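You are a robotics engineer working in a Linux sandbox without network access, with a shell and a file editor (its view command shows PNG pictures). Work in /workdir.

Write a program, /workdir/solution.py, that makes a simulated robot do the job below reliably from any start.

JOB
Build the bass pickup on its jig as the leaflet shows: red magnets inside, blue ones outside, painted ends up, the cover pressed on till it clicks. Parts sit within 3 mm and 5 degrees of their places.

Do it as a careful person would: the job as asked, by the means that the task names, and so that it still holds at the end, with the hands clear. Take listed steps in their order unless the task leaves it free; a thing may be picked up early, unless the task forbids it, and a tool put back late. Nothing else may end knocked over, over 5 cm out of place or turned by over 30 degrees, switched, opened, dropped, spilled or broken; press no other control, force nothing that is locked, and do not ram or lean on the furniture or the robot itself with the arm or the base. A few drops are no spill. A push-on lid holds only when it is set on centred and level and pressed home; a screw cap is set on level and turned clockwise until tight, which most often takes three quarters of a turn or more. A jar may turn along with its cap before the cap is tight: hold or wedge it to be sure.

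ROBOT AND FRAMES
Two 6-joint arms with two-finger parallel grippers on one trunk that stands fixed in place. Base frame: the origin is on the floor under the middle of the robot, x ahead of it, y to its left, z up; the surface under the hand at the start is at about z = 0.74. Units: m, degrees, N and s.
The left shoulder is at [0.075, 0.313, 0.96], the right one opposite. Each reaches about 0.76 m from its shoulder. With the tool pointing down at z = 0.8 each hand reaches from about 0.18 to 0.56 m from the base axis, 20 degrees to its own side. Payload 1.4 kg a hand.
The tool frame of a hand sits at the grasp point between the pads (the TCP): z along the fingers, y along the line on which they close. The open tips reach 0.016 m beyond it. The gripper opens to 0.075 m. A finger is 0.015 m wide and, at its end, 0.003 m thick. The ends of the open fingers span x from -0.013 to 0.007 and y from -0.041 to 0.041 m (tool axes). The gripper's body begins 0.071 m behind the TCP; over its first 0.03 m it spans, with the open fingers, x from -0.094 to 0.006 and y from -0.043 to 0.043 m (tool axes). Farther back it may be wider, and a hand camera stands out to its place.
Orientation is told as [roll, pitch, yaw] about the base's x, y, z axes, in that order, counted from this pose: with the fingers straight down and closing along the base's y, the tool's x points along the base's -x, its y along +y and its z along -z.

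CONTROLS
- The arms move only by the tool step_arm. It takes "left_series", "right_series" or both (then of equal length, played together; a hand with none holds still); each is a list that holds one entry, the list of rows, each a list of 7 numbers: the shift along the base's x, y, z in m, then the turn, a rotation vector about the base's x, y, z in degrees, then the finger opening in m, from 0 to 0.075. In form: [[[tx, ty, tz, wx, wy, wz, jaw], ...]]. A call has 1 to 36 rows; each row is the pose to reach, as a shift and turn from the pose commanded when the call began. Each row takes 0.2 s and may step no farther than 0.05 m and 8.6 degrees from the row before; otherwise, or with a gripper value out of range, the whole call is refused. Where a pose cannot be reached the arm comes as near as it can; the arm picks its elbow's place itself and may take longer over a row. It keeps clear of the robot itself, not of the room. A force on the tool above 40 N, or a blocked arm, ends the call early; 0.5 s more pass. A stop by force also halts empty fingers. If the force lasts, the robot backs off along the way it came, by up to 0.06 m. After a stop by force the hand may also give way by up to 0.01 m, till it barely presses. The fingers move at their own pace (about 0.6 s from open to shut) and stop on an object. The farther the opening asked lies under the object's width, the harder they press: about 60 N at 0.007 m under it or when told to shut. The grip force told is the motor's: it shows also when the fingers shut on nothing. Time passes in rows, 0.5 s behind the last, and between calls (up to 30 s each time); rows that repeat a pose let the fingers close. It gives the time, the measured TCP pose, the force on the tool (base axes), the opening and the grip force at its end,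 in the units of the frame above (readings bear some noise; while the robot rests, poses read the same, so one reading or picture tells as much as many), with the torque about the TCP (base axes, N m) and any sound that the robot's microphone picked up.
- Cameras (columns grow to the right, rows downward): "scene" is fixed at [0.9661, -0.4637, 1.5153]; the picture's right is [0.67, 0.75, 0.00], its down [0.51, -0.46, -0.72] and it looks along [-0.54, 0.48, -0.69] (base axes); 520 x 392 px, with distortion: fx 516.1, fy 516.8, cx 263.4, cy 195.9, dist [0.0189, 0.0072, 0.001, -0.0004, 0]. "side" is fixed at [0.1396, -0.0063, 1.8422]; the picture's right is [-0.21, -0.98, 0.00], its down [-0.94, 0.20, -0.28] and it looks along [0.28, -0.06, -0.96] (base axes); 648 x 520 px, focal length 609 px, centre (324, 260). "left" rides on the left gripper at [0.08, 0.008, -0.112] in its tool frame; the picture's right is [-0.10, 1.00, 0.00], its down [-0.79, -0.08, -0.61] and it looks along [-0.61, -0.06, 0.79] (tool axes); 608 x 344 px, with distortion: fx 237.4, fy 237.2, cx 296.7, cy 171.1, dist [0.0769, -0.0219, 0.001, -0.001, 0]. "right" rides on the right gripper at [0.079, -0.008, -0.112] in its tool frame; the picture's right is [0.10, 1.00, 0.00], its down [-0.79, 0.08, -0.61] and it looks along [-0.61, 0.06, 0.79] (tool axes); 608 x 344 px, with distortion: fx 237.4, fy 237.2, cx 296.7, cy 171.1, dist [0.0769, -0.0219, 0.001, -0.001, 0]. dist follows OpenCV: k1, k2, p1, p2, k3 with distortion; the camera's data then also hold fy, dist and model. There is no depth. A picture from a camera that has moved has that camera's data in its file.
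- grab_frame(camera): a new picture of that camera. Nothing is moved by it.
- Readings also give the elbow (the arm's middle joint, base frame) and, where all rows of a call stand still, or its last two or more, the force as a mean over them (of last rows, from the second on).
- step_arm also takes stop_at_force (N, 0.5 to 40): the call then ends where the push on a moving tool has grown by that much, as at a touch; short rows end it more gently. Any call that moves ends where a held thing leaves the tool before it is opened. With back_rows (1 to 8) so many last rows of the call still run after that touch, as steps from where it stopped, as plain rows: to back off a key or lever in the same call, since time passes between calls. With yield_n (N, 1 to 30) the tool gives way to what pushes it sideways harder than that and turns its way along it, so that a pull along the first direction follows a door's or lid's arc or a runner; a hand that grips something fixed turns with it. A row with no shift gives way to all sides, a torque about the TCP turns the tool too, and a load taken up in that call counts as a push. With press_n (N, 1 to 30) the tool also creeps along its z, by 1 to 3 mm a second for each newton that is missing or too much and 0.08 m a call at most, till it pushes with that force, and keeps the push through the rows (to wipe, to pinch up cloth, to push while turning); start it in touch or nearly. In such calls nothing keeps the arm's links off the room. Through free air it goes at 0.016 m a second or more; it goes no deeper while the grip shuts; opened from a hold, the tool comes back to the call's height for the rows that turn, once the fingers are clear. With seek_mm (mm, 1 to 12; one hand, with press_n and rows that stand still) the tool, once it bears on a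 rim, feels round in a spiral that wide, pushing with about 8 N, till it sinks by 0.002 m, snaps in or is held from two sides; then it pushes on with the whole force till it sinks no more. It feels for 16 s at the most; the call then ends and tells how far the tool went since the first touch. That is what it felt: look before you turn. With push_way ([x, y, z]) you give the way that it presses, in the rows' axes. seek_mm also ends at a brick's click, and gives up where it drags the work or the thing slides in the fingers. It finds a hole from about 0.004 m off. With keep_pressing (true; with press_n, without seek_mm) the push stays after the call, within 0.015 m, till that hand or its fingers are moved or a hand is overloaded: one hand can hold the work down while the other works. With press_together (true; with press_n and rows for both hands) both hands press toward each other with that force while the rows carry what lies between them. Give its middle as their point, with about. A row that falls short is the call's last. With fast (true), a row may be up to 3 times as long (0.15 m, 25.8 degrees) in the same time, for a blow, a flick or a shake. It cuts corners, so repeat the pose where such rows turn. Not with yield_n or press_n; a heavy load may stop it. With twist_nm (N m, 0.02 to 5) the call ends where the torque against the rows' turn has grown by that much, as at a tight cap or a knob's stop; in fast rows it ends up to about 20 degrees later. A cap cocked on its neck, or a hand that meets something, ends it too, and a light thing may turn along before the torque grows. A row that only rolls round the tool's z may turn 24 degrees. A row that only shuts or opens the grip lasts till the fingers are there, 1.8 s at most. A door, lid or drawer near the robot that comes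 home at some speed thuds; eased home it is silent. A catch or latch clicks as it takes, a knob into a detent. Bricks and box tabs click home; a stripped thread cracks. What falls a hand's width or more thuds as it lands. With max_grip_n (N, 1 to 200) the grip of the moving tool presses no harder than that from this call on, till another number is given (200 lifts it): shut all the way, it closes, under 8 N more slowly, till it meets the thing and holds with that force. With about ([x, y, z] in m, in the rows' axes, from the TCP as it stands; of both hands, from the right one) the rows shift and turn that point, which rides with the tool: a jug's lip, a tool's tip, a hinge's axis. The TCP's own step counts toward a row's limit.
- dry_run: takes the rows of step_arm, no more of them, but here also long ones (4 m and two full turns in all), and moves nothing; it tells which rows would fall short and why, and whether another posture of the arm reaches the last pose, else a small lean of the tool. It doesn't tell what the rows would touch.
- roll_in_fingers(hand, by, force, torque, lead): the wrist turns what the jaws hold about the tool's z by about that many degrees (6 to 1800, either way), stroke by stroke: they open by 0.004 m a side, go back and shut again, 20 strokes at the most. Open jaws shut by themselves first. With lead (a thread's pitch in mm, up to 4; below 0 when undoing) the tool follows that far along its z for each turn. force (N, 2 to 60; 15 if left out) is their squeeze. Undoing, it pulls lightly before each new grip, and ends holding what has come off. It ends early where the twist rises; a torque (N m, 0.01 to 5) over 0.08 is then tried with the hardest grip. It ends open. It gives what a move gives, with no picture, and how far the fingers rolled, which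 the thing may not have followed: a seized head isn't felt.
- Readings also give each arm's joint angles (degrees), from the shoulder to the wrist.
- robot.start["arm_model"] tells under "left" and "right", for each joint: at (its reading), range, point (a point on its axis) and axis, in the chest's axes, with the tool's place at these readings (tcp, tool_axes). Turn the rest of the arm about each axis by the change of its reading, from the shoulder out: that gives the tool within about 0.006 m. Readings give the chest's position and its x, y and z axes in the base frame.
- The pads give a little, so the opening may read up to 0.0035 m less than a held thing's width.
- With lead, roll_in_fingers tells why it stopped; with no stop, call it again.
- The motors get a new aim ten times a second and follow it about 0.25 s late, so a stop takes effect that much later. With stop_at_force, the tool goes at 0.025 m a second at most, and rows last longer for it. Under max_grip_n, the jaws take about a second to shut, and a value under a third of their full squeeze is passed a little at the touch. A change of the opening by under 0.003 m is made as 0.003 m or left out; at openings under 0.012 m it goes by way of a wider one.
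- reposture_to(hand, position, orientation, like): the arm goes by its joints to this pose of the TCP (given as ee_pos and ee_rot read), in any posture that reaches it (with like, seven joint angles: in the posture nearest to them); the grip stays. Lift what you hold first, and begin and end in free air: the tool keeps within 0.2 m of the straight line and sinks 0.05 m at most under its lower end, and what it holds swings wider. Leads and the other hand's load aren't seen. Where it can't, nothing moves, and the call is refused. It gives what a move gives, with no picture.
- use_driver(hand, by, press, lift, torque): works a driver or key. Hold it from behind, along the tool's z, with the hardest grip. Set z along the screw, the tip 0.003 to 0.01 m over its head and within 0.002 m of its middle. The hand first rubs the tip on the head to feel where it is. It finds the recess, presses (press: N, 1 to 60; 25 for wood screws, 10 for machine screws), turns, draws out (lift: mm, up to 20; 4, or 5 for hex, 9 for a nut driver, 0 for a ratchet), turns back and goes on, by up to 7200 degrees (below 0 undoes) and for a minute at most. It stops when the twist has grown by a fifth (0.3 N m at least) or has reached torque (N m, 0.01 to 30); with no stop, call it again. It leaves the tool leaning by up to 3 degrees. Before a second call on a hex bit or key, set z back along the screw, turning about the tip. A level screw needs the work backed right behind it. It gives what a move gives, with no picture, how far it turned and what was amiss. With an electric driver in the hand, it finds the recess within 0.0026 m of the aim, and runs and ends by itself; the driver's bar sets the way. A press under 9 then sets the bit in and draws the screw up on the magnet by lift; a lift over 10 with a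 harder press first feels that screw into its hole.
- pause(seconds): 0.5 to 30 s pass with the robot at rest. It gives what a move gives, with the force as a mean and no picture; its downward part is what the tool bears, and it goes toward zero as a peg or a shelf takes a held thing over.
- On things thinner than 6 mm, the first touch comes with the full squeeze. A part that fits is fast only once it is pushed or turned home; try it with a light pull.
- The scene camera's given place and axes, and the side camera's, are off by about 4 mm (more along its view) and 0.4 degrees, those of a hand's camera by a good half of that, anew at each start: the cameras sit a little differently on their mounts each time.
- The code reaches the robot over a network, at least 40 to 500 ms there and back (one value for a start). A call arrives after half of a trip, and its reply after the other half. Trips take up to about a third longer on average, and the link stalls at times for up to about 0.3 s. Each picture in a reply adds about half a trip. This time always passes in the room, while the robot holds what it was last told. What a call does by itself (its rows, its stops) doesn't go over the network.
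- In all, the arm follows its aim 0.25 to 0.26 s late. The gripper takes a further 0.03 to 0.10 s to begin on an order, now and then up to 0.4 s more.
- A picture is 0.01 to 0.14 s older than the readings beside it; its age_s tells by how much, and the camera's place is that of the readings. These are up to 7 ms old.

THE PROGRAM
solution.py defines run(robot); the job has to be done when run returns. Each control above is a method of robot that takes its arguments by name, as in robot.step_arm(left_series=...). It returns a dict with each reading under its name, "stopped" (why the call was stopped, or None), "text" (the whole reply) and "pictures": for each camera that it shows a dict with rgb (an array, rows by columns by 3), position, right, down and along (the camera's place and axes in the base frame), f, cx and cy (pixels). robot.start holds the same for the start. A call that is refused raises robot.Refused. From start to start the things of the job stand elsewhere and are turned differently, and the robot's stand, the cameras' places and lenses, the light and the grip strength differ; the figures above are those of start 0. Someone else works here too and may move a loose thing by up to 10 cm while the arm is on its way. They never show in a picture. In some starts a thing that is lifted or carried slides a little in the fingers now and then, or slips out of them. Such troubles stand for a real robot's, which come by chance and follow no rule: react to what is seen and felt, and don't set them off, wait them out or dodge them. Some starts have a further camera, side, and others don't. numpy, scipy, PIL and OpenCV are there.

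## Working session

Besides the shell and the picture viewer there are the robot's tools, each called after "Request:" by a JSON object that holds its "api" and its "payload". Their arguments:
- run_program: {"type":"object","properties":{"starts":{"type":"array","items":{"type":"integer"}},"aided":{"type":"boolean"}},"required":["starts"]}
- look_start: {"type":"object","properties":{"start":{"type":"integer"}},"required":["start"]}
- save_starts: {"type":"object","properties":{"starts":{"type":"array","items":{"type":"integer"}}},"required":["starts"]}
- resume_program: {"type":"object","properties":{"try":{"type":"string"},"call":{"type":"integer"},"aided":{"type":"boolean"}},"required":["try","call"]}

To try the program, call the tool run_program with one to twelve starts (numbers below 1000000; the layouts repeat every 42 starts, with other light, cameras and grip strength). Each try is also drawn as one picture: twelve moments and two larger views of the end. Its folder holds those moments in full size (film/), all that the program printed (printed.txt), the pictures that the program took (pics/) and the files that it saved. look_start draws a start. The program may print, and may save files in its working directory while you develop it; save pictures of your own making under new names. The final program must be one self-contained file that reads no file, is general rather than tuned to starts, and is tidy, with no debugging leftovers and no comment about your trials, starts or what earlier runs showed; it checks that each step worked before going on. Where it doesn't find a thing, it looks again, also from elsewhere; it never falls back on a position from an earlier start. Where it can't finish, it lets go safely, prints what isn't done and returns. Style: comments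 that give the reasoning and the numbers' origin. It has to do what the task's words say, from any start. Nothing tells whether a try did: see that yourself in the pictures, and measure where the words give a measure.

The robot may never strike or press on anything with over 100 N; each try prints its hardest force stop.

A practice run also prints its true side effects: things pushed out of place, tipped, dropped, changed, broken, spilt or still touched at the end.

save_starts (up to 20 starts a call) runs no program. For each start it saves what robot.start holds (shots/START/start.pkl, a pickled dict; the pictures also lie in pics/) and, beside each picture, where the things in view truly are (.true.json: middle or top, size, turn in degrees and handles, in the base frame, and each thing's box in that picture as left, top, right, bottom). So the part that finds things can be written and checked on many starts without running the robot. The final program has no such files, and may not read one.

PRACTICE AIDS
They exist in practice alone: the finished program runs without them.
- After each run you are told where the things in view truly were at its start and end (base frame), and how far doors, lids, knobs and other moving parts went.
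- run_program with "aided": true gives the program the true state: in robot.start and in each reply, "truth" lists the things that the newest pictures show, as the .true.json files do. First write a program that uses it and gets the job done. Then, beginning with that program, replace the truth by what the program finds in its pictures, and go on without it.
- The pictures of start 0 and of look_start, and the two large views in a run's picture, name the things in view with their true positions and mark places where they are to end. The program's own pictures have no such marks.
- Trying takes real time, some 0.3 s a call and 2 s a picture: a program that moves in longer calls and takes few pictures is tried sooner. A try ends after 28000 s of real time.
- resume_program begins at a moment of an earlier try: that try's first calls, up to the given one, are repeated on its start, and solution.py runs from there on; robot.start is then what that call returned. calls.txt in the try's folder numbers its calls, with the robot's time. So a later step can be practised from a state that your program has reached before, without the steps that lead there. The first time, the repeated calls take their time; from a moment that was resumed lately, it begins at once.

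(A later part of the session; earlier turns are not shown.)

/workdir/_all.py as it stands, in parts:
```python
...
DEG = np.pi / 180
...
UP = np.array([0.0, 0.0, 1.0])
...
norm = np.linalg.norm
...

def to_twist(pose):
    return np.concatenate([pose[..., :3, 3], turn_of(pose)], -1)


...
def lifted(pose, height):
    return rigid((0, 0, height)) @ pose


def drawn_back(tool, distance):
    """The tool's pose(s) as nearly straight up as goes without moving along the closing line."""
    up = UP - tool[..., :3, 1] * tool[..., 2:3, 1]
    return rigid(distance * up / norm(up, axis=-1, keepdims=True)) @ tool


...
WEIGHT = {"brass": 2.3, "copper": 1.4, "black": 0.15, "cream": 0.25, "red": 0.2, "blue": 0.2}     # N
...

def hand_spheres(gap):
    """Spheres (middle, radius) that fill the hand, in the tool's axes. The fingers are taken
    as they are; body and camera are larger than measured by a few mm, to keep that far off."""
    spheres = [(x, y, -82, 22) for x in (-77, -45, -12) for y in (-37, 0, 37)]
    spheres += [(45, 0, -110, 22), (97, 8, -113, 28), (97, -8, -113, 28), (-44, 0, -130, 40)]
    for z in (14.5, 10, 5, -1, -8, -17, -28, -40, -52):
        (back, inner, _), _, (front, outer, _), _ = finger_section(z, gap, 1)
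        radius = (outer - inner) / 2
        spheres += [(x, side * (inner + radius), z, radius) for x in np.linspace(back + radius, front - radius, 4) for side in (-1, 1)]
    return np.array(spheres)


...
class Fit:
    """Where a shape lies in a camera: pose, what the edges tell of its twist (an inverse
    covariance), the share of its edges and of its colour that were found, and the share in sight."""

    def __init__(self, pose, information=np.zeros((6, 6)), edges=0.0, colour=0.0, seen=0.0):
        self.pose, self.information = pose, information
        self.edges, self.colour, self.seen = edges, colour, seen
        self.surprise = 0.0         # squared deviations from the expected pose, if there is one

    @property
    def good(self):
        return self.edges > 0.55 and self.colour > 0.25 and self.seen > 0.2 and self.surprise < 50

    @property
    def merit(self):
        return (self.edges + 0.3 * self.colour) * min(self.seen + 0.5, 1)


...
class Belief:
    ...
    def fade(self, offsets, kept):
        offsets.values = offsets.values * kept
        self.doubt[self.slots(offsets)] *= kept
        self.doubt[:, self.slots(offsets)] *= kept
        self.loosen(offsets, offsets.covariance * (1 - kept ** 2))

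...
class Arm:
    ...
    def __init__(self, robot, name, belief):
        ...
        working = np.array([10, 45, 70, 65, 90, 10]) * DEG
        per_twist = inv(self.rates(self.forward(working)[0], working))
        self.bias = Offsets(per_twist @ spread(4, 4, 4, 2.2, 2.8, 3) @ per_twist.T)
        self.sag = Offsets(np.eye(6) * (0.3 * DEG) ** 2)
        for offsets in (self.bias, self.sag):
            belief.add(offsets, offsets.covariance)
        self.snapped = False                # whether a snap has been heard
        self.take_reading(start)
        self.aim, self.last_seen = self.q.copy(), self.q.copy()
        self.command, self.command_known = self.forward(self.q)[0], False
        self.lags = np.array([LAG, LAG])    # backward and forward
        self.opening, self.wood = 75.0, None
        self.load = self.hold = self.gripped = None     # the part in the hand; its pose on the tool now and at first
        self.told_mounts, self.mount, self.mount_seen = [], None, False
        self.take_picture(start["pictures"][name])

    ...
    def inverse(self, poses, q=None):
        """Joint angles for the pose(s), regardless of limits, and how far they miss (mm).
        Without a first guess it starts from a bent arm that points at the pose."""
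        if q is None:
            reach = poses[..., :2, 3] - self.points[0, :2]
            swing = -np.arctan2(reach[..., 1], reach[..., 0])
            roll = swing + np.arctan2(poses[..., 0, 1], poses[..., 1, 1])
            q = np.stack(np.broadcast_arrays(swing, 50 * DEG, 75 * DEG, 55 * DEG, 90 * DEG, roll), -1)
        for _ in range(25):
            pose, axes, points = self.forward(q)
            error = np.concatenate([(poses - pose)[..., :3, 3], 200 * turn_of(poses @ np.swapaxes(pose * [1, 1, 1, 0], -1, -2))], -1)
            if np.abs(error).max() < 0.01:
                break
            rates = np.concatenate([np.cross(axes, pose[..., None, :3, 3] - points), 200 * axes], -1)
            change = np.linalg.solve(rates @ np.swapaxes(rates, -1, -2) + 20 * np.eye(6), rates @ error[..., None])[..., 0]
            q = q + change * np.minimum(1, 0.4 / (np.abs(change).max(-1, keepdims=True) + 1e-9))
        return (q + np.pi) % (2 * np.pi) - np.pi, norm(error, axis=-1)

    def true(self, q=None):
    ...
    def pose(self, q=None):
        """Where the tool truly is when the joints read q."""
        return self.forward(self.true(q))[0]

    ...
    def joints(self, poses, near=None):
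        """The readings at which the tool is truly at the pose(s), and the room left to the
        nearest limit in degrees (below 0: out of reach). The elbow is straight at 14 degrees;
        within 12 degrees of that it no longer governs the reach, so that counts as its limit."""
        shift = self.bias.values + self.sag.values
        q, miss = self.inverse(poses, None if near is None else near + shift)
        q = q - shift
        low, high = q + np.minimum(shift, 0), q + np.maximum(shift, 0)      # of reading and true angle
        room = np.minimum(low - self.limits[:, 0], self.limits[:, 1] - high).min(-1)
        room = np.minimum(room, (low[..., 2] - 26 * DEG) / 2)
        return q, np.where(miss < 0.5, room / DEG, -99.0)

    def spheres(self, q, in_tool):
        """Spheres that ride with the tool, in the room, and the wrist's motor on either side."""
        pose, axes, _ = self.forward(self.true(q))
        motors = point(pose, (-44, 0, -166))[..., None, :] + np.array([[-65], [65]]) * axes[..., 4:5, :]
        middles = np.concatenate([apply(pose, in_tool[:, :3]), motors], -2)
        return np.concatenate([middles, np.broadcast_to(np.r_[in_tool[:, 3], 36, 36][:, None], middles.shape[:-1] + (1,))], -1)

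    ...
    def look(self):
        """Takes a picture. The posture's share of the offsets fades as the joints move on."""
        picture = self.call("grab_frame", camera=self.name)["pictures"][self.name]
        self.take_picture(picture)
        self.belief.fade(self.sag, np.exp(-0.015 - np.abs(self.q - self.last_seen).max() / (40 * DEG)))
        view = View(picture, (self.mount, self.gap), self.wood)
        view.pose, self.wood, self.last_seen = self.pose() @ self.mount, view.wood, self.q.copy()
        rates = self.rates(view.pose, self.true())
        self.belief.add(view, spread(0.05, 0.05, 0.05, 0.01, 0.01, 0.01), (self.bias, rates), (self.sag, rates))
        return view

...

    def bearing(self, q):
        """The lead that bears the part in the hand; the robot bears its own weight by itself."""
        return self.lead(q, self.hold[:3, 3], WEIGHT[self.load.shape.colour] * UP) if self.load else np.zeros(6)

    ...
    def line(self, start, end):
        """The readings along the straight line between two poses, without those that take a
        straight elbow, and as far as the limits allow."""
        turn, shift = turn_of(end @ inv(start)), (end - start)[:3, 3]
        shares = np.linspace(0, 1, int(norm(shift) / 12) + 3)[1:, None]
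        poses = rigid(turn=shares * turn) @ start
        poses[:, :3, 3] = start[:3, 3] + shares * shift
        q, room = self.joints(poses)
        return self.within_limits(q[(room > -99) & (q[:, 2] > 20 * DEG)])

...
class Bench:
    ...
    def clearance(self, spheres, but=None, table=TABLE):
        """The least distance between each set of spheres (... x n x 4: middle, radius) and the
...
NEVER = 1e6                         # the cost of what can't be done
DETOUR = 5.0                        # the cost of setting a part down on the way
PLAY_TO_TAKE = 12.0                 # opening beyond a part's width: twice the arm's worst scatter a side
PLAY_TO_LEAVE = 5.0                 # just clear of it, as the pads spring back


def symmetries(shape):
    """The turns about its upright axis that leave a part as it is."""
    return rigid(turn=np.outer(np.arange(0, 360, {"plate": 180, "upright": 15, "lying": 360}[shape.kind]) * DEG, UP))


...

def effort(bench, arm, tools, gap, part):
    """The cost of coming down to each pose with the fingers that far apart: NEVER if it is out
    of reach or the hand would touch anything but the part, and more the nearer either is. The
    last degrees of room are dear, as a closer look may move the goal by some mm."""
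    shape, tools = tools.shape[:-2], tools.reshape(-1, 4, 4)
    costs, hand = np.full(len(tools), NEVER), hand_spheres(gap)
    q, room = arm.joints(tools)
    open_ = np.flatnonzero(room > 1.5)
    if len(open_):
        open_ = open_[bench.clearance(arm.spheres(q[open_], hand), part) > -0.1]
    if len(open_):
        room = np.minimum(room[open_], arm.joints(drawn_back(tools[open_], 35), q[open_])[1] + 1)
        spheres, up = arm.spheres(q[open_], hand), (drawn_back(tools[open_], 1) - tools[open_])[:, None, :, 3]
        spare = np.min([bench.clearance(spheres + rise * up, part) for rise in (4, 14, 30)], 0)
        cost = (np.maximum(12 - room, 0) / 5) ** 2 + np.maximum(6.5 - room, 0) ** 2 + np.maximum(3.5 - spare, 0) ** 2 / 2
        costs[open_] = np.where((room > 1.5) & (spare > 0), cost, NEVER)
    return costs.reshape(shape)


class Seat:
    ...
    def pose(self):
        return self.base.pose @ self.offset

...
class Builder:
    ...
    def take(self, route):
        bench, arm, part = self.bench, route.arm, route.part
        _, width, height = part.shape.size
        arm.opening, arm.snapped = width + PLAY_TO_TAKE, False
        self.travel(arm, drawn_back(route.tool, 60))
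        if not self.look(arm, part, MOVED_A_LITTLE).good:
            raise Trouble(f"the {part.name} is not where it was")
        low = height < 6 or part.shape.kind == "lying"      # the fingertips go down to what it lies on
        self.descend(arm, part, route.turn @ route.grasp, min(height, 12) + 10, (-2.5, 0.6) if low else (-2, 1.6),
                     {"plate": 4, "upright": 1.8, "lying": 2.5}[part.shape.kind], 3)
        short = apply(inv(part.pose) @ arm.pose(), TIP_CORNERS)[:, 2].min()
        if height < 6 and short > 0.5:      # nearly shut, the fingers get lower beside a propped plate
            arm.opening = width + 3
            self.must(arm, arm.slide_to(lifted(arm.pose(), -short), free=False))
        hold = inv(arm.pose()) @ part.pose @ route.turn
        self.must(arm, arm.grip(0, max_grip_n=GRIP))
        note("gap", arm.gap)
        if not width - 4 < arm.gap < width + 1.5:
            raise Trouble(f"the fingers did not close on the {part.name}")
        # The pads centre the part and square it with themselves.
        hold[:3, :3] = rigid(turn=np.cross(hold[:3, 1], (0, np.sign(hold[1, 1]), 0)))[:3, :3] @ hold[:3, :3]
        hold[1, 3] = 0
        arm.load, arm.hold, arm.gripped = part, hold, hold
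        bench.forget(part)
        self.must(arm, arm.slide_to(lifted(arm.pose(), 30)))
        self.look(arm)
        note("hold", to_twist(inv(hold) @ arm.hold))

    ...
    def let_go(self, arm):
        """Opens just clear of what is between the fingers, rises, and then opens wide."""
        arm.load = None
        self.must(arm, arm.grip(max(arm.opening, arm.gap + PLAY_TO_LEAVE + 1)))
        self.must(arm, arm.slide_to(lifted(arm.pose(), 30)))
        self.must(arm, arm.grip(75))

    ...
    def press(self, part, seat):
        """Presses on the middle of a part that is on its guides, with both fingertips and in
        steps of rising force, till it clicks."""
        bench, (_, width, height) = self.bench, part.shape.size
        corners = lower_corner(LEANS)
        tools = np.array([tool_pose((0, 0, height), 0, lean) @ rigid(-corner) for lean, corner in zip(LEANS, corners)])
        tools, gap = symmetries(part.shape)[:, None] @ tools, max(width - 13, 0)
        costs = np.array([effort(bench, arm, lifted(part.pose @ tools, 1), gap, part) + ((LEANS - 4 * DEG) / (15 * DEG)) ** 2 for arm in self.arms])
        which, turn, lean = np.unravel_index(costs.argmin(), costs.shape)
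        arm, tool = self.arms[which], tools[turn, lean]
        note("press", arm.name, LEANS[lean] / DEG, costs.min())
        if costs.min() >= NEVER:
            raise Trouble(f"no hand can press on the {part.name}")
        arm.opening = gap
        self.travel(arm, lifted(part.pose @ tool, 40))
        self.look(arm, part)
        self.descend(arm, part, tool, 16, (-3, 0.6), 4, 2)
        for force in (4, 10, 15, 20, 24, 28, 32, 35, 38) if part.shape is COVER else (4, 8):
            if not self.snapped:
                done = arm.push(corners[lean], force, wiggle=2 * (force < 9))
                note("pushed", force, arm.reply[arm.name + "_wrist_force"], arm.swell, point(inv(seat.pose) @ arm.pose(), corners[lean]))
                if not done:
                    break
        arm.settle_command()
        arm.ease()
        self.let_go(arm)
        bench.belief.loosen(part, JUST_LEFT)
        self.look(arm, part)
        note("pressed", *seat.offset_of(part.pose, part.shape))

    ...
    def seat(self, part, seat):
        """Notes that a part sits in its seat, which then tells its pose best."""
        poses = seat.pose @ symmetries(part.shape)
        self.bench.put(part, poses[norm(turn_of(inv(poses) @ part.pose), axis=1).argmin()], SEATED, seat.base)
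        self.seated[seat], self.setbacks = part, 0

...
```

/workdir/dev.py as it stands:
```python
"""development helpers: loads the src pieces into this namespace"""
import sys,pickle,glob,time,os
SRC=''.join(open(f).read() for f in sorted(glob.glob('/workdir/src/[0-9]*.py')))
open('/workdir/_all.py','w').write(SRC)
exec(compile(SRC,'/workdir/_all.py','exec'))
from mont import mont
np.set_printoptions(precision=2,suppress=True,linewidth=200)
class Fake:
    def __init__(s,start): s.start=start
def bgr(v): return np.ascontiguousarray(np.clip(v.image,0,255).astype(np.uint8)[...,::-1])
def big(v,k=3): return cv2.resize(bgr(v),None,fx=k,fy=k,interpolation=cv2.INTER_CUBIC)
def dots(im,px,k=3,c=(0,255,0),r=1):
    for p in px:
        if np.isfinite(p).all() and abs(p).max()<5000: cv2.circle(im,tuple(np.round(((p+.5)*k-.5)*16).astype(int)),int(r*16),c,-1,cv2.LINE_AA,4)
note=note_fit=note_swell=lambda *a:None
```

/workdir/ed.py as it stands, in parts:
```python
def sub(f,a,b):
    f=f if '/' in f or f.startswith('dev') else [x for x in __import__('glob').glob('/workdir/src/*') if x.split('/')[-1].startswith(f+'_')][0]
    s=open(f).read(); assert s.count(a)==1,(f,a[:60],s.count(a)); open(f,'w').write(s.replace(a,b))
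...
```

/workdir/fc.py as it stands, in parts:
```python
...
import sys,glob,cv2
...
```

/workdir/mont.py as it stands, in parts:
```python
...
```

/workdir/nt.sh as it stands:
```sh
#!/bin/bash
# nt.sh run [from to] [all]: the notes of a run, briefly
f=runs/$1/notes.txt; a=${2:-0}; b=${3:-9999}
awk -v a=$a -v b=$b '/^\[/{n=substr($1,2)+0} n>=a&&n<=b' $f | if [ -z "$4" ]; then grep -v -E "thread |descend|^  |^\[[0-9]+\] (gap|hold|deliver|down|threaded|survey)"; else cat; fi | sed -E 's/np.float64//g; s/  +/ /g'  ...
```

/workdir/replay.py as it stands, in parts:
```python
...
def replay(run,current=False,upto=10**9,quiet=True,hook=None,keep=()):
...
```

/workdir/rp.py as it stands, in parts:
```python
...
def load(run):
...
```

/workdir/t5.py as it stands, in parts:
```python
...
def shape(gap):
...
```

```bash
cd /workdir && cat > t30.py <<'E'
from replay import replay
import numpy as np
def hook(g):
    B=g['Builder'];ow=B.way_down;DEG=g['DEG']
    def wd(self,arm,seat):
        r=ow(self,arm,seat)
        if seat.entry and arm.load.shape.colour=='black':
            sh=arm.load.shape
            tools=np.array([g['lifted'](seat.pose,d)@g['symmetries'](sh)@g['inv'](arm.hold) for d in seat.drop+np.arange(4)]).reshape(-1,4,4)
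            q,room=arm.joints(tools);print('WD',g['_STATE']['calls'],r[0],'room',room.round(1),'clear',self.bench.clearance(arm.spheres(q,g['hand_spheres'](35))).round(1),'q',(q[room.argmax()]/DEG).round(0),'hold',(g['to_twist'](g['inv'](arm.hold))/[1,1,1,DEG,DEG,DEG]).round(1))
            print('  up',arm.joints(g['drawn_back'](tools,35),q)[1].round(1))
        return r
    B.way_down=wd
    os_=g['Bench'].sight_jig
    def sj(self,view):
        r=os_(self,view)
        if self.jig.pose is not None:print('J',g['_STATE']['calls'],r,self.jig.pose[:3,3].round(1),[(a.bias.values/DEG).round(1) for a in g['builder'].arms])
        return r
    g['Bench'].sight_jig=sj
    ot=B.take
    def tk(self,route):
        print('T',g['_STATE']['calls'],route.part.name,route.arm.name,self.bench.jig.pose[:3,3].round(1),[(a.bias.values/DEG).round(1) for a in g['builder'].arms]);ot(self,route)
    B.take=tk
g=replay('027_start20',upto=545,hook=hook)
E
timeout 570 python3 t30.py 2>&1 | cut -c1-260
```

```text
J 3 True [571.50  61.40 740.00] [array([-0.10, -2.70,  3.60, -3.20, -0.40, -0.30]), array([0.00, 0.00, 0.00, 0.00, 0.00, 0.00])]
J 5 True [571.50  54.10 740.00] [array([-0.20, -2.60,  3.80, -3.80, -0.80, -3.10]), array([0.00, 0.00, 0.00, 0.00, 0.00, 0.00])]
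J 7 True [571.60  53.30 740.00] [array([-0.20, -2.60,  3.90, -4.00, -0.90, -3.40]), array([0.00, 0.00, 0.00, 0.00, 0.00, 0.00])]
J 11 True [569.40  51.60 740.00] [array([-0.00, -2.90,  4.30, -4.20, -0.90, -3.50]), array([-0.40,  0.50, -0.60,  0.30, -0.20,  2.10])]
J 13 True [568.20  49.50 740.00] [array([ 0.20, -2.80,  4.20, -4.20, -0.90, -3.60]), array([-0.40,  0.60, -0.70,  0.70, -0.50,  2.20])]
J 15 True [567.60  48.60 740.00] [array([ 0.30, -2.80,  4.20, -4.20, -0.90, -3.70]), array([-0.40,  0.20, -0.10,  0.40, -0.60,  2.50])]
T 15 baseplate left [570.50  50.60 740.00] [array([ 0.10, -2.60,  3.90, -4.20, -0.70, -3.40]), array([-0.30,  0.80, -1.30,  1.00, -0.50,  2.20])]
T 38 baseplate left [571.50  49.60 740.00] [array([ 0.10, -2.40,  3.50, -4.10, -0.70, -3.60]), array([-0.40,  0.90, -1.40,  1.00, -0.40,  2.20])]
T 65 coil right [580.10  43.00 740.00] [array([ 0.50, -0.40,  0.40, -2.90, -0.60, -3.80]), array([-1.20,  1.60, -2.60,  1.40, -0.50,  2.00])]
T 84 coil left [580.00  42.80 740.00] [array([ 0.50, -0.50,  0.40, -3.00, -0.60, -3.70]), array([-1.30,  1.00, -1.60,  0.60, -0.40,  2.00])]
T 115 red magnet left [580.50  41.50 740.00] [array([ 0.60, -0.30,  0.20, -2.90, -0.40, -3.70]), array([-1.40,  1.10, -1.70,  0.70, -0.40,  1.80])]
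T 149 blue magnet right [579.90  41.70 740.00] [array([ 0.50, -0.20,  0.00, -2.80, -0.60, -4.00]), array([-1.40,  1.10, -1.70,  0.80, -0.40,  2.00])]
J 271 True [579.60  42.60 740.00] [array([ 0.50, -0.30,  0.20, -2.80, -0.60, -3.80]), array([-1.40,  1.30, -2.10,  1.00, -0.30,  1.80])]
J 273 True [579.50  42.50 740.00] [array([ 0.50, -0.30,  0.20, -2.80, -0.60, -3.80]), array([-1.40,  1.30, -2.00,  1.00, -0.30,  1.90])]
J 275 True [579.50  42.40 740.00] [array([ 0.50, -0.30,  0.20, -2.80, -0.60, -3.80]), array([-1.30,  1.30, -2.00,  0.90, -0.40,  1.90])]
J 279 True [579.40  42.40 740.00] [array([ 0.50, -0.30,  0.20, -2.90, -0.60, -3.80]), array([-1.30,  1.30, -2.00,  0.90, -0.40,  1.90])]
J 281 True [579.40  42.50 740.00] [array([ 0.50, -0.30,  0.30, -2.90, -0.60, -3.80]), array([-1.30,  1.30, -2.00,  0.90, -0.40,  1.90])]
J 283 True [579.30  42.50 740.00] [array([ 0.50, -0.40,  0.30, -2.90, -0.60, -3.80]), array([-1.30,  1.30, -2.00,  0.90, -0.40,  1.90])]
T 283 blue magnet left [579.40  42.50 740.00] [array([ 0.50, -0.30,  0.30, -2.90, -0.70, -3.80]), array([-1.30,  1.30, -2.10,  1.00, -0.40,  1.80])]
T 346 red magnet left [578.80  42.60 740.10] [array([ 0.50, -0.30,  0.30, -2.80, -0.70, -3.90]), array([-1.30,  1.10, -1.80,  0.90, -0.30,  2.00])]
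T 413 blue magnet right [578.90  42.10 740.10] [array([ 0.50, -0.30,  0.10, -2.70, -0.70, -3.90]), array([-1.30,  1.10, -1.70,  0.90, -0.30,  2.00])]
T 446 blue magnet left [578.90  41.80 740.00] [array([ 0.60, -0.20,  0.10, -2.70, -0.70, -3.90]), array([-1.40,  1.00, -1.50,  0.80, -0.40,  1.90])]
T 479 top plate left [578.60  42.30 740.00] [array([ 0.50, -0.30,  0.30, -2.80, -0.70, -3.90]), array([-1.30,  0.90, -1.50,  0.80, -0.40,  1.90])]
T 496 top plate left [578.70  42.20 740.00] [array([ 0.50, -0.30,  0.20, -2.80, -0.70, -3.90]), array([-1.30,  0.90, -1.50,  0.80, -0.40,  1.90])]
WD 506 1000000.0 room [-16.80 -99.00 -16.80 -99.00 -16.80 -99.00 -16.80 -99.00] clear [ 4.70 34.50  5.50 35.20  6.30 36.00  7.10 36.80] q [ 11.00  98.00  -8.00  86.00  56.00 106.00] hold [  17.10   -0.00   18.00   -0.20 -144.60   -0.10]
  up [-15.00 -99.00 -14.90 -99.00 -14.80 -99.00 -14.80 -99.00]
J 517 True [578.60  42.20 740.00] [array([ 0.50, -0.30,  0.30, -2.80, -0.70, -3.90]), array([-1.30,  0.90, -1.50,  0.80, -0.40,  1.90])]
J 519 True [578.60  42.20 740.00] [array([ 0.50, -0.30,  0.30, -2.80, -0.80, -3.90]), array([-1.30,  0.90, -1.50,  0.80, -0.40,  1.90])]
J 521 True [578.60  42.20 740.00] [array([ 0.50, -0.30,  0.30, -2.80, -0.80, -3.90]), array([-1.30,  0.90, -1.50,  0.80, -0.40,  1.90])]
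J 525 True [578.60  42.20 740.00] [array([ 0.50, -0.30,  0.30, -2.80, -0.80, -3.90]), array([-1.40,  0.90, -1.50,  0.80, -0.30,  2.00])]
J 527 True [578.50  42.10 740.00] [array([ 0.60, -0.30,  0.30, -2.80, -0.80, -3.90]), array([-1.30,  0.90, -1.40,  0.70, -0.40,  2.00])]
J 529 True [578.50  42.10 740.00] [array([ 0.60, -0.30,  0.30, -2.80, -0.80, -3.90]), array([-1.30,  0.90, -1.40,  0.70, -0.40,  2.00])]
T 529 top plate left [578.50  42.10 740.00] [array([ 0.60, -0.30,  0.30, -2.80, -0.80, -3.90]), array([-1.30,  0.90, -1.40,  0.70, -0.40,  2.00])]
WD 541 1000000.0 room [-15.70 -99.00 -15.70 -99.00 -15.70 -99.00 -15.70 -99.00] clear [ 4.50 34.40  5.30 35.20  6.00 36.00  6.90 36.80] q [ 11.00  97.00  -5.00  85.00  55.00 105.00] hold [  16.40   -0.00   17.90   -0.60 -144.50   -0.50]
  up [-13.60 -99.00 -13.50 -99.00 -13.40 -99.00 -13.30 -99.00]
```

```bash
cd /workdir && cat > t31.py <<'E'
from replay import replay
import numpy as np,sys
def hook(g):
    DEG=g['DEG'];om=g['Bench'].measure
    def m(self,view,thing,start=None,slack=np.zeros((6,6))):
        before=self.jig.pose[:3,3].copy();f=om(self,view,thing,start,slack)
        d=self.jig.pose[:3,3]-before
        if np.linalg.norm(d)>0.4 and g['_STATE']['calls']>=15:
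            a=view.arm;print(g['_STATE']['calls'],thing.name,f'e{f.edges:.2f} s{f.seen:.2f} z{f.surprise:.0f}',d.round(1),self.jig.pose[:2,3].round(1),a.name,'load' if a.load else '',(a.q/DEG).round(0),(a.bias.values/DEG).round(1),(a.sag.values/DEG).round(1))
        return f
    g['Bench'].measure=m
g=replay(sys.argv[1],upto=int(sys.argv[2]),hook=hook)
E
timeout 570 python3 t31.py 027_start20 120 2>&1 | sed -E 's/\.00//g; s/  +/ /g; s/(\.[0-9])0/\1/g' | cut -c1-200; ./nt.sh 027_start20 0 120
```

```text
15 jig e0.97 s0.9 z1 [-0.7 -1 0] [567.6 48.6] right [ 3 41 70 69 91 0] [-0.4 0.2 -0.1 0.4 -0.6 2.5] [ 0.2 0.1 0 -0 -0.2 0]
15 baseplate e1 s1 z1 [ 0.5 -0.6 -0] [568.3 48] left [-22 1 111 70 91 -19] [ 0.3 -2.4 3.4 -3.8 -0.9 -3.7] [-0 -0 -0.1 -0.1 -0.1 -0.1]
15 coil e0.94 s0.51 z2 [ 0.4 0.5 -0] [568.8 49] right [ 3 41 70 69 91 0] [-0.4 0.7 -1.2 1.3 -0.5 2.3] [ 0.1 -0 0 0.1 -0.2 0]
15 top plate e0.87 s1 z4 [-0.3 0.5 0] [568.4 49.5] left [-22 1 111 70 91 -19] [ 0.2 -2.3 3.5 -3.8 -0.9 -3.6] [-0 -0.1 -0 -0 -0.1 -0.2]
15 top plate e0.82 s1 z2 [ 0.6 0 -0] [568.9 49.6] right [ 3 41 70 69 91 0] [-0.4 0.9 -1.5 1.5 -0.5 2.3] [ 0.1 -0.1 0 0.1 -0.2 0]
15 cover e0.99 s1 z8 [0.2 0.5 0] [569.3 49.7] right [ 3 41 70 69 91 0] [-0.3 1.1 -1.9 1.7 -0.4 2.3] [ 0.1 -0.1 0 0.1 -0.2 0]
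19 baseplate e1 s1 z2 [ 0.3 -0.5 0] [571 49.9] left [-8 41 85 46 90 12] [ 0.1 -2.5 3.6 -4 -0.7 -3.5] [-0.3 -0.1 -0.1 0 0 -0.2]
49 jig e1 s0.37 z20 [ 3 -2.2 -0] [574.7 47.2] left load [ 15 73 36 65 63 111] [ 0.2 -1.6 2.4 -3.4 -0.8 -3.7] [ 0.1 -0 0.5 0.7 -0.1 -0.2]
51 jig e1 s0.52 z10 [ 1.8 -1.4 -0] [576.5 45.8] left load [ 15 77 34 63 64 110] [ 0.3 -1.2 1.7 -3.2 -0.7 -3.7] [ 0.1 -0.1 0.6 0.7 -0.1 -0.2]
53 jig e1 s0.52 z5 [ 0.8 -0.6 -0] [577.3 45.2] left load [ 15 76 35 62 64 110] [ 0.3 -1 1.4 -3.1 -0.7 -3.7] [-0 -0.1 0.5 0.5 0 -0.2]
55 jig e1 s0.51 z5 [ 0.6 -0.5 -0] [577.9 44.7] left load [ 15 76 35 61 64 110] [ 0.3 -0.9 1.2 -3.1 -0.7 -3.7] [-0.1 -0.1 0.5 0.4 0.1 -0.2]
57 jig e1 s0.51 z3 [ 0.5 -0.4 -0] [578.5 44.3] left load [ 15 76 36 61 64 111] [ 0.4 -0.8 1 -3.1 -0.6 -3.7] [-0 -0.1 0.4 0.3 0.1 -0.2]
59 jig e1 s0.52 z5 [ 0.8 -0.6 -0] [579.3 43.7] left load [ 15 77 35 62 64 110] [ 0.4 -0.6 0.6 -3 -0.6 -3.8] [-0 -0.2 0.4 0.3 0.1 -0.2]
61 jig e1 s0.53 z5 [ 0.4 -0.3 0] [579.7 43.3] left load [ 15 78 35 61 65 110] [ 0.5 -0.5 0.5 -3 -0.6 -3.8] [ 0 -0.2 0.3 0.2 0.1 -0.2]
65 jig e0.99 s0.62 z3 [ 0.4 -0.3 0] [580 43] left [ 15 76 34 66 65 110] [ 0.5 -0.4 0.4 -2.9 -0.6 -3.8] [-0 -0.2 0.3 0.2 0.2 -0.1]
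69 magnet board e0.99 s0.6 z3 [-0.3 -0.4 -0] [579.7 42.6] right [14 61 47 70 92 17] [-1.3 1.4 -2.4 1.2 -0.5 2] [-0.3 -0.1 -0.1 -0.1 -0.1 -0]
71 coil e1 s1 z3 [-0.2 -0.4 0] [580.1 43] right [14 63 52 62 92 17] [-1.3 1.2 -2 0.9 -0.4 1.9] [-0.3 -0.1 -0 -0 0.1 -0.1]
88 coil e0.99 s1 z11 [-0.4 -0.5 -0] [579.6 42.3] left [25 61 63 73 57 70] [ 0.5 -0.5 0.5 -3.1 -0.4 -3.7] [-0.5 -0 0 -0.1 0.5 -0.2]
97 jig e1 s0.53 z5 [ 0.4 -0.5 0] [580.3 41.7] left load [ 12 75 35 64 55 108] [ 0.6 -0.4 0.3 -2.9 -0.4 -3.7] [ 0.2 -0.1 0.2 0.3 0 -0.2]
118 jig e0.94 s0.38 z4 [-0.1 0.5 -0] [580.4 42] left [ 37 62 48 48 80 -17] [ 0.5 -0.2 0.2 -2.9 -0.5 -3.9] [-0.1 0.3 -0 -0.1 -0.1 -0.2]
[15] route baseplate left c11.0 lean-4 x-10 z-1.5 yaw16 ->rest [390.00 0.00]
[38] left baseplate [389.44 -0.90 741.58]
[38] route baseplate left c6.3 lean28 x-10 z3.9 yaw45
[65] left baseplate 0.59 0.23 0.02
[65] route coil right c11.1 lean-4 x-10 z3.5 yaw-7 ->rest [390.00 0.00]
[84] left coil [388.27 0.06 740.12]
[84] route coil left c6.0 lean36 x-2 z7.4 yaw45
[115] left coil 0.79 0.16 0.00
[115] route red magnet left c7.1 lean-28 x2 z16.0 yaw-61
```

```bash
cd /workdir && cp -r src src_027 && cat ed.py && cat > e1.py <<'E'
from ed import *
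# IK stays on the bent-elbow branch
sub('3','''        Without a first guess it starts from a bent arm that points at the pose."""''',
'''        Without a first guess it starts from a bent arm that points at the pose. The elbow,
        which is straight at 14 degrees, is kept from folding over."""''')
sub('3','''keepdims=True) + 1e-9))
        return (q + np.pi)''','''keepdims=True) + 1e-9))
            q[..., 2] = np.maximum(q[..., 2], 19 * DEG)
        return (q + np.pi)''')
sub('3','''(below 0: out of reach). The elbow is straight at 14 degrees;
        within 12 degrees of that it no longer governs the reach, so that counts as its limit."""''',
'''(below 0: out of reach). Within 12 degrees of straight the
        elbow no longer governs the reach, so that counts as its limit."""''')
sub('3','''        """The readings along the straight line between two poses, without those that take a
        straight elbow, and as far as the limits allow."""''','''        """The readings along the straight line between two poses, without those that are too
        far away, and as far as the limits allow."""''')
sub('3','q[(room > -99) & (q[:, 2] > 20 * DEG)]','q[room > -99]')
# sag follows the load
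sub('3','''        self.aim, self.last_seen = self.q.copy(), self.q.copy()''','''        self.aim, self.last_seen = self.q.copy(), (self.q.copy(), 0.0)''')
sub('3','''The posture's share of the offsets fades as the joints move on."""''','''The share of the offsets that goes with posture and load fades as
        these change; the baseplate's weight about doubles it."""''')
sub('3','''        self.belief.fade(self.sag, np.exp(-0.015 - np.abs(self.q - self.last_seen).max() / (40 * DEG)))
''','''        (q, weight), self.last_seen = self.last_seen, (self.q.copy(), self.weight)
        self.sag.covariance = np.eye(6) * ((0.3 + 0.13 * self.weight) * DEG) ** 2
        self.belief.fade(self.sag, np.exp(-0.015 - np.abs(self.q - q).max() / (40 * DEG) - abs(self.weight - weight) / 2))
''')
sub('3','''view.pose, self.wood, self.last_seen = self.pose() @ self.mount, view.wood, self.q.copy()''','''view.pose, self.wood = self.pose() @ self.mount, view.wood''')
sub('3','''    def bearing(self, q):''','''    @property
    def weight(self):
        return WEIGHT[self.load.shape.colour] if self.load else 0.0

    def bearing(self, q):''')
sub('3','WEIGHT[self.load.shape.colour] * UP) if','self.weight * UP) if')
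# fingers open and shut
sub('1','''def hand_spheres(gap):
    """Spheres (middle, radius) that fill the hand, in the tool's axes. The fingers are taken
    as they are; body and camera are larger than measured by a few mm, to keep that far off."""''','''def hand_spheres(*gaps):
    """Spheres (middle, radius) that fill the hand, in the tool's axes, with the fingers at each of
    the gaps. Body and camera are larger than measured by a few mm, to keep that far off."""''')
sub('1','''    for z in (14.5, 10, 5, -1, -8, -17, -28, -40, -52):
''','''    for gap, z in product(gaps, (14.5, 10, 5, -1, -8, -17, -28, -40, -52)):
''')
sub('1','import re\n','import re\nfrom itertools import product\n')
sub('5','''def effort(bench, arm, tools, gap, part):
    """The cost of coming down to each pose with the fingers that far apart: NEVER if it is out
    of reach or the hand would touch anything but the part, and more the nearer either is. The
    last degrees of room are dear, as a closer look may move the goal by some mm."""''','''def effort(bench, arm, tools, gaps, part):
    """The cost of coming down to each pose with the fingers at each of the gaps: NEVER if it is
    out of reach or the hand would touch anything but the part, and more the nearer either is.
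    The last degrees of room are dear, as a closer look may move the goal by some mm."""''')
sub('5','hand_spheres(gap)','hand_spheres(*gaps)')
sub('5','''PLAY_TO_TAKE = 12.0                 # opening beyond a part's width: twice the arm's worst scatter a side
PLAY_TO_LEAVE = 5.0                 # just clear of it, as the pads spring back''','''
# The openings that the fingers go through, beyond the part's width. Shut, the pads give by 2 mm.
PLAY_TO_TAKE = np.array([-2.0, 12.0])       # twice the arm's worst scatter a side
PLAY_TO_LEAVE = np.array([-2.0, 5.0])       # just clear of it, as the pads spring back''')
sub('6','width + PLAY_TO_TAKE, False','width + PLAY_TO_TAKE[1], False')
sub('6','arm.gap + PLAY_TO_LEAVE + 1','arm.gap + PLAY_TO_LEAVE[1] + 1')
sub('6','lifted(part.pose @ tools, 1), gap, part)','lifted(part.pose @ tools, 1), [gap], part)')
E
python3 e1.py && timeout 560 python3 t26.py bas,coi,mag,top,cov 2 3 20 22 | cut -c1-420
```

```text
def sub(f,a,b):
    f=f if '/' in f or f.startswith('dev') else [x for x in __import__('glob').glob('/workdir/src/*') if x.split('/')[-1].startswith(f+'_')][0]
    s=open(f).read(); assert s.count(a)==1,(f,a[:60],s.count(a)); open(f,'w').write(s.replace(a,b))
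def between(f,a,b,new):
    """replaces from the start of a up to (not including) b; b=None: to the end"""
    f=f if '/' in f or f.startswith('dev') else [x for x in __import__('glob').glob('/workdir/src/*') if x.split('/')[-1].startswith(f+'_')][0]
    s=open(f).read(); assert s.count(a)==1,(f,a[:60],s.count(a)); i=s.index(a); j=len(s) if b is None else s.index(b,i+1); open(f,'w').write(s[:i]+new+s[j:])
2 bra l9.9 l-0 x-10 z-2.0 REST 390,0 y135 | bra r4.9 l24 x-10 z0.4 | cop r4.7 l-40 x-10 z3.0 | blu r1.2 l24 x-2 z9.8 | red r1.5 l28 x-2 z12.5 | red r1.8 l32 x-2 z12.2 | blu r4.7 l28 x-2 z11.5 | bla l12.1 l-12 x-10 z0.4 REST 390,0 y135 | bla r5.5 l28 x-10 z0.4 | cre r5.7 l-44 x-18 z10.0
3 bra l12.2 l-44 x-18 z0.4 | cop r6.2 l-48 x-10 z3.0 | blu r2.0 l32 x-2 z9.2 | red r2.7 l32 x-2 z12.2 | red r5.4 l36 x-3 z14.0 | blu r7.0 l4 x-0 z12.0 REST 390,0 y-0 | blu l2.0 l32 x-2 z9.2 | bla l12.5 l-48 x-18 z-2.0 | cre l6.6 l-48 x-10 z10.0
20 bra l8.1 l-36 x-18 z-2.0 | cop r9.7 l-4 x-10 z3.0 REST 390,0 y-0 | cop l4.7 l-40 x-10 z3.0 | red l5.4 l-24 x2 z12.8 | blu r8.6 l4 x-0 z12.0 REST 390,0 y-0 | blu l3.6 l32 x-2 z9.2 | red l9.0 l-32 x2 z12.2 | blu r11.5 l4 x-0 z12.0 REST 390,0 y-0 | blu l6.5 l-24 x2 z11.8 | bla l9.1 l-40 x-10 z-2.0 | cre l5.2 l-40 x-10 z10.0
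22 bra l5.8 l-32 x-10 z-2.0 | cop r9.1 l-16 x-10 z3.0 REST 390,0 y-0 | cop l3.5 l-32 x-10 z3.0 | red l2.7 l28 x-2 z12.5 | red r6.6 l4 x-0 z15.0 REST 390,0 y-0 | red l1.6 l28 x-2 z12.5 | blu r8.9 l4 x-0 z12.0 REST 390,0 y-0 | blu l3.9 l36 x-3 z11.0 | blu l11.2 l-36 x3 z9.0 | bla l7.6 l-32 x-18 z0.4 | cre l4.0 l-36 x-10 z10.0
```

```bash
cd /workdir && ./nt.sh 027_start20 115 480 a | grep -v "^ " | awk '/thread /{last=$0; sub(/\] \[.*$/,"]",last); n=split($0,a,"["); buf[++k]=a[2] "[" a[3]; next} /missed|threaded/{s=""; for(i=(k>3?k-3:1);i<=k;i++){split(buf[i],b,/[][ ]+/); s=s " | " b[3] " " b[4] " " b[5]}; print $1,$2,s; k=0; next} /route|hold|slid|descend|left|TROUBLE/{print}' | cut -c1-150
```

```text
[115] left coil 0.79 0.16 0.00
[115] route red magnet left c7.1 lean-28 x2 z16.0 yaw-61
[122] descend red magnet [-0.59 -0.07 2.68] -0.55
[126] descend red magnet [-0.79 -0.51 0.69] -0.94
[129] hold [ 0.34 -0.03 0.75 0.02 0.46 -0.00]
[131] slid [ 1.35 -0.02 2.13 -0.00 0.25 -0.00]
[143] threaded  | 1.07 1.08 6.86 | 1.47 1.05 7.04 | 2.39 1.18 7.22 | 0.20 -0.02 -4.58
[149] left red magnet 0.07 1.61 0.02
[149] route blue magnet right c9.2 lean-32 x2 z13.2 yaw-1
[157] descend blue magnet [-2.61 -0.77 0.03] -0.83
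[161] descend blue magnet [-0.63 0.00 0.29] -0.01
[164] hold [ 0.53 0.20 1.23 0.01 -0.08 -0.00]
[178] missed  | 1.71 -0.26 5.94 | 0.29 -0.38 -1.50 | 0.60 -0.33 -1.62 | 0.76 -0.31 -1.65
[191] missed  | 2.28 -0.18 6.83 | -0.71 -0.16 -2.07 | -0.69 -0.20 -1.97 | -0.60 -0.19 -1.89
[194] slid [ 0.77 0.11 1.60 0.09 0.05 -0.00]
[206] missed  | 1.24 0.03 3.73 | -0.52 0.05 -1.71 | -0.52 0.04 -1.60 | -0.37 0.02 -1.60
[223] missed  | 2.31 0.36 6.88 | 0.59 0.07 -1.37 | 0.83 0.04 -1.43 | 1.13 0.03 -1.51
[234] missed  | 1.05 0.36 4.24 | -0.80 0.31 -2.01 | -0.73 0.39 -1.89 | -0.56 0.45 -1.86
[245] missed  | 2.40 0.11 6.85 | -0.62 0.12 -1.01 | -0.85 0.06 -1.72 | -0.69 0.00 -1.69
[258] missed  | 2.22 -0.17 6.93 | -0.34 -0.12 -0.04 | -1.01 -0.08 -1.88 | -0.81 -0.11 -1.89
[259] TROUBLE the blue magnet does not go down
[269] left blue magnet [387.68 -0.45 741.12]
[283] route blue magnet left c7.8 lean-28 x2 z13.0 yaw-75
[289] descend blue magnet [-2.00 -0.96 -0.99] -2.17
[292] slid [ 0.97 -0.01 1.53 0.01 0.15 -0.00]
[292] hold [ 0.97 -0.01 1.53 0.01 0.15 -0.00]
[306] missed  | 2.09 0.13 7.28 | -0.59 0.10 -0.74 | -0.54 0.09 -0.72 | -0.71 0.01 -0.57
[323] missed  | 2.41 -0.30 8.13 | -0.38 -0.30 -0.81 | -0.39 -0.34 -0.77 | -0.38 -0.37 -0.67
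[338] threaded  | 0.37 0.26 4.63 | 1.44 -0.10 5.15 | -0.34 -0.03 -1.50 | -0.07 -0.11 -5.74
[346] left blue magnet 0.16 0.53 0.04
[346] route red magnet left c9.8 lean-32 x2 z16.2 yaw-45
[352] descend red magnet [ 2.25 -2.06 5.14] 0.11
[356] descend red magnet [-0.37 -0.54 2.43] -0.64
[360] descend red magnet [-0.57 -0.07 -0.94] -0.46
[363] hold [ 0.66 -0.22 1.39 -0.01 0.06 -0.00]
[365] slid [ 0.84 -0.13 1.49 0.05 0.29 0.00]
[379] missed  | 1.56 -0.80 5.16 | -0.08 0.14 -0.93 | 0.04 0.16 -0.90 | 0.24 0.20 -0.90
[396] missed  | 1.65 -1.22 6.10 | -0.31 -0.05 -1.36 | -0.20 -0.01 -1.30 | -0.07 -0.03 -1.34
[409] threaded  | 2.29 -1.04 7.16 | -0.01 0.35 -1.16 | 0.14 0.29 -1.20 | 1.05 0.28 -8.76
[413] left red magnet 0.07 0.38 0.04
[413] route blue magnet right c12.6 lean4 x-0 z12.5 yaw120 ->rest [390.00 0.00]
[422] descend blue magnet [-1.98 -0.16 -2.27] 1.79
[426] descend blue magnet [-3.57 -1.12 -2.74] 3.61
[430] descend blue magnet [3.33 2.89 4.23] -4.37
[434] descend blue magnet [ 0.25 0.69 -0.00] -0.56
[437] hold [-0.67 -0.13 -0.21 -0.03 -1.42 0.00]
[446] left blue magnet [389.96 -0.90 740.50]
[446] route blue magnet left c7.6 lean-28 x2 z13.0 yaw-0
[454] descend blue magnet [-0.14 -0.58 -0.70] -0.58
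[457] hold [ 0.66 0.18 0.61 -0.05 -0.82 -0.00]
[471] threaded  | 0.14 1.09 3.56 | 0.82 0.94 3.72 | 0.48 0.42 1.45 | -2.30 -0.36 -6.83
[479] left blue magnet 0.17 -0.15 0.04
[479] route top plate left c18.7 lean-12 x-10 z-0.4 yaw-1 ->rest [390.00 0.00]
```

```bash
cd /workdir && python3 fc.py 027_start20 3 5 161:250,110,350,200 164 176 178 189 191 && echo ok
```

```text
ok
```

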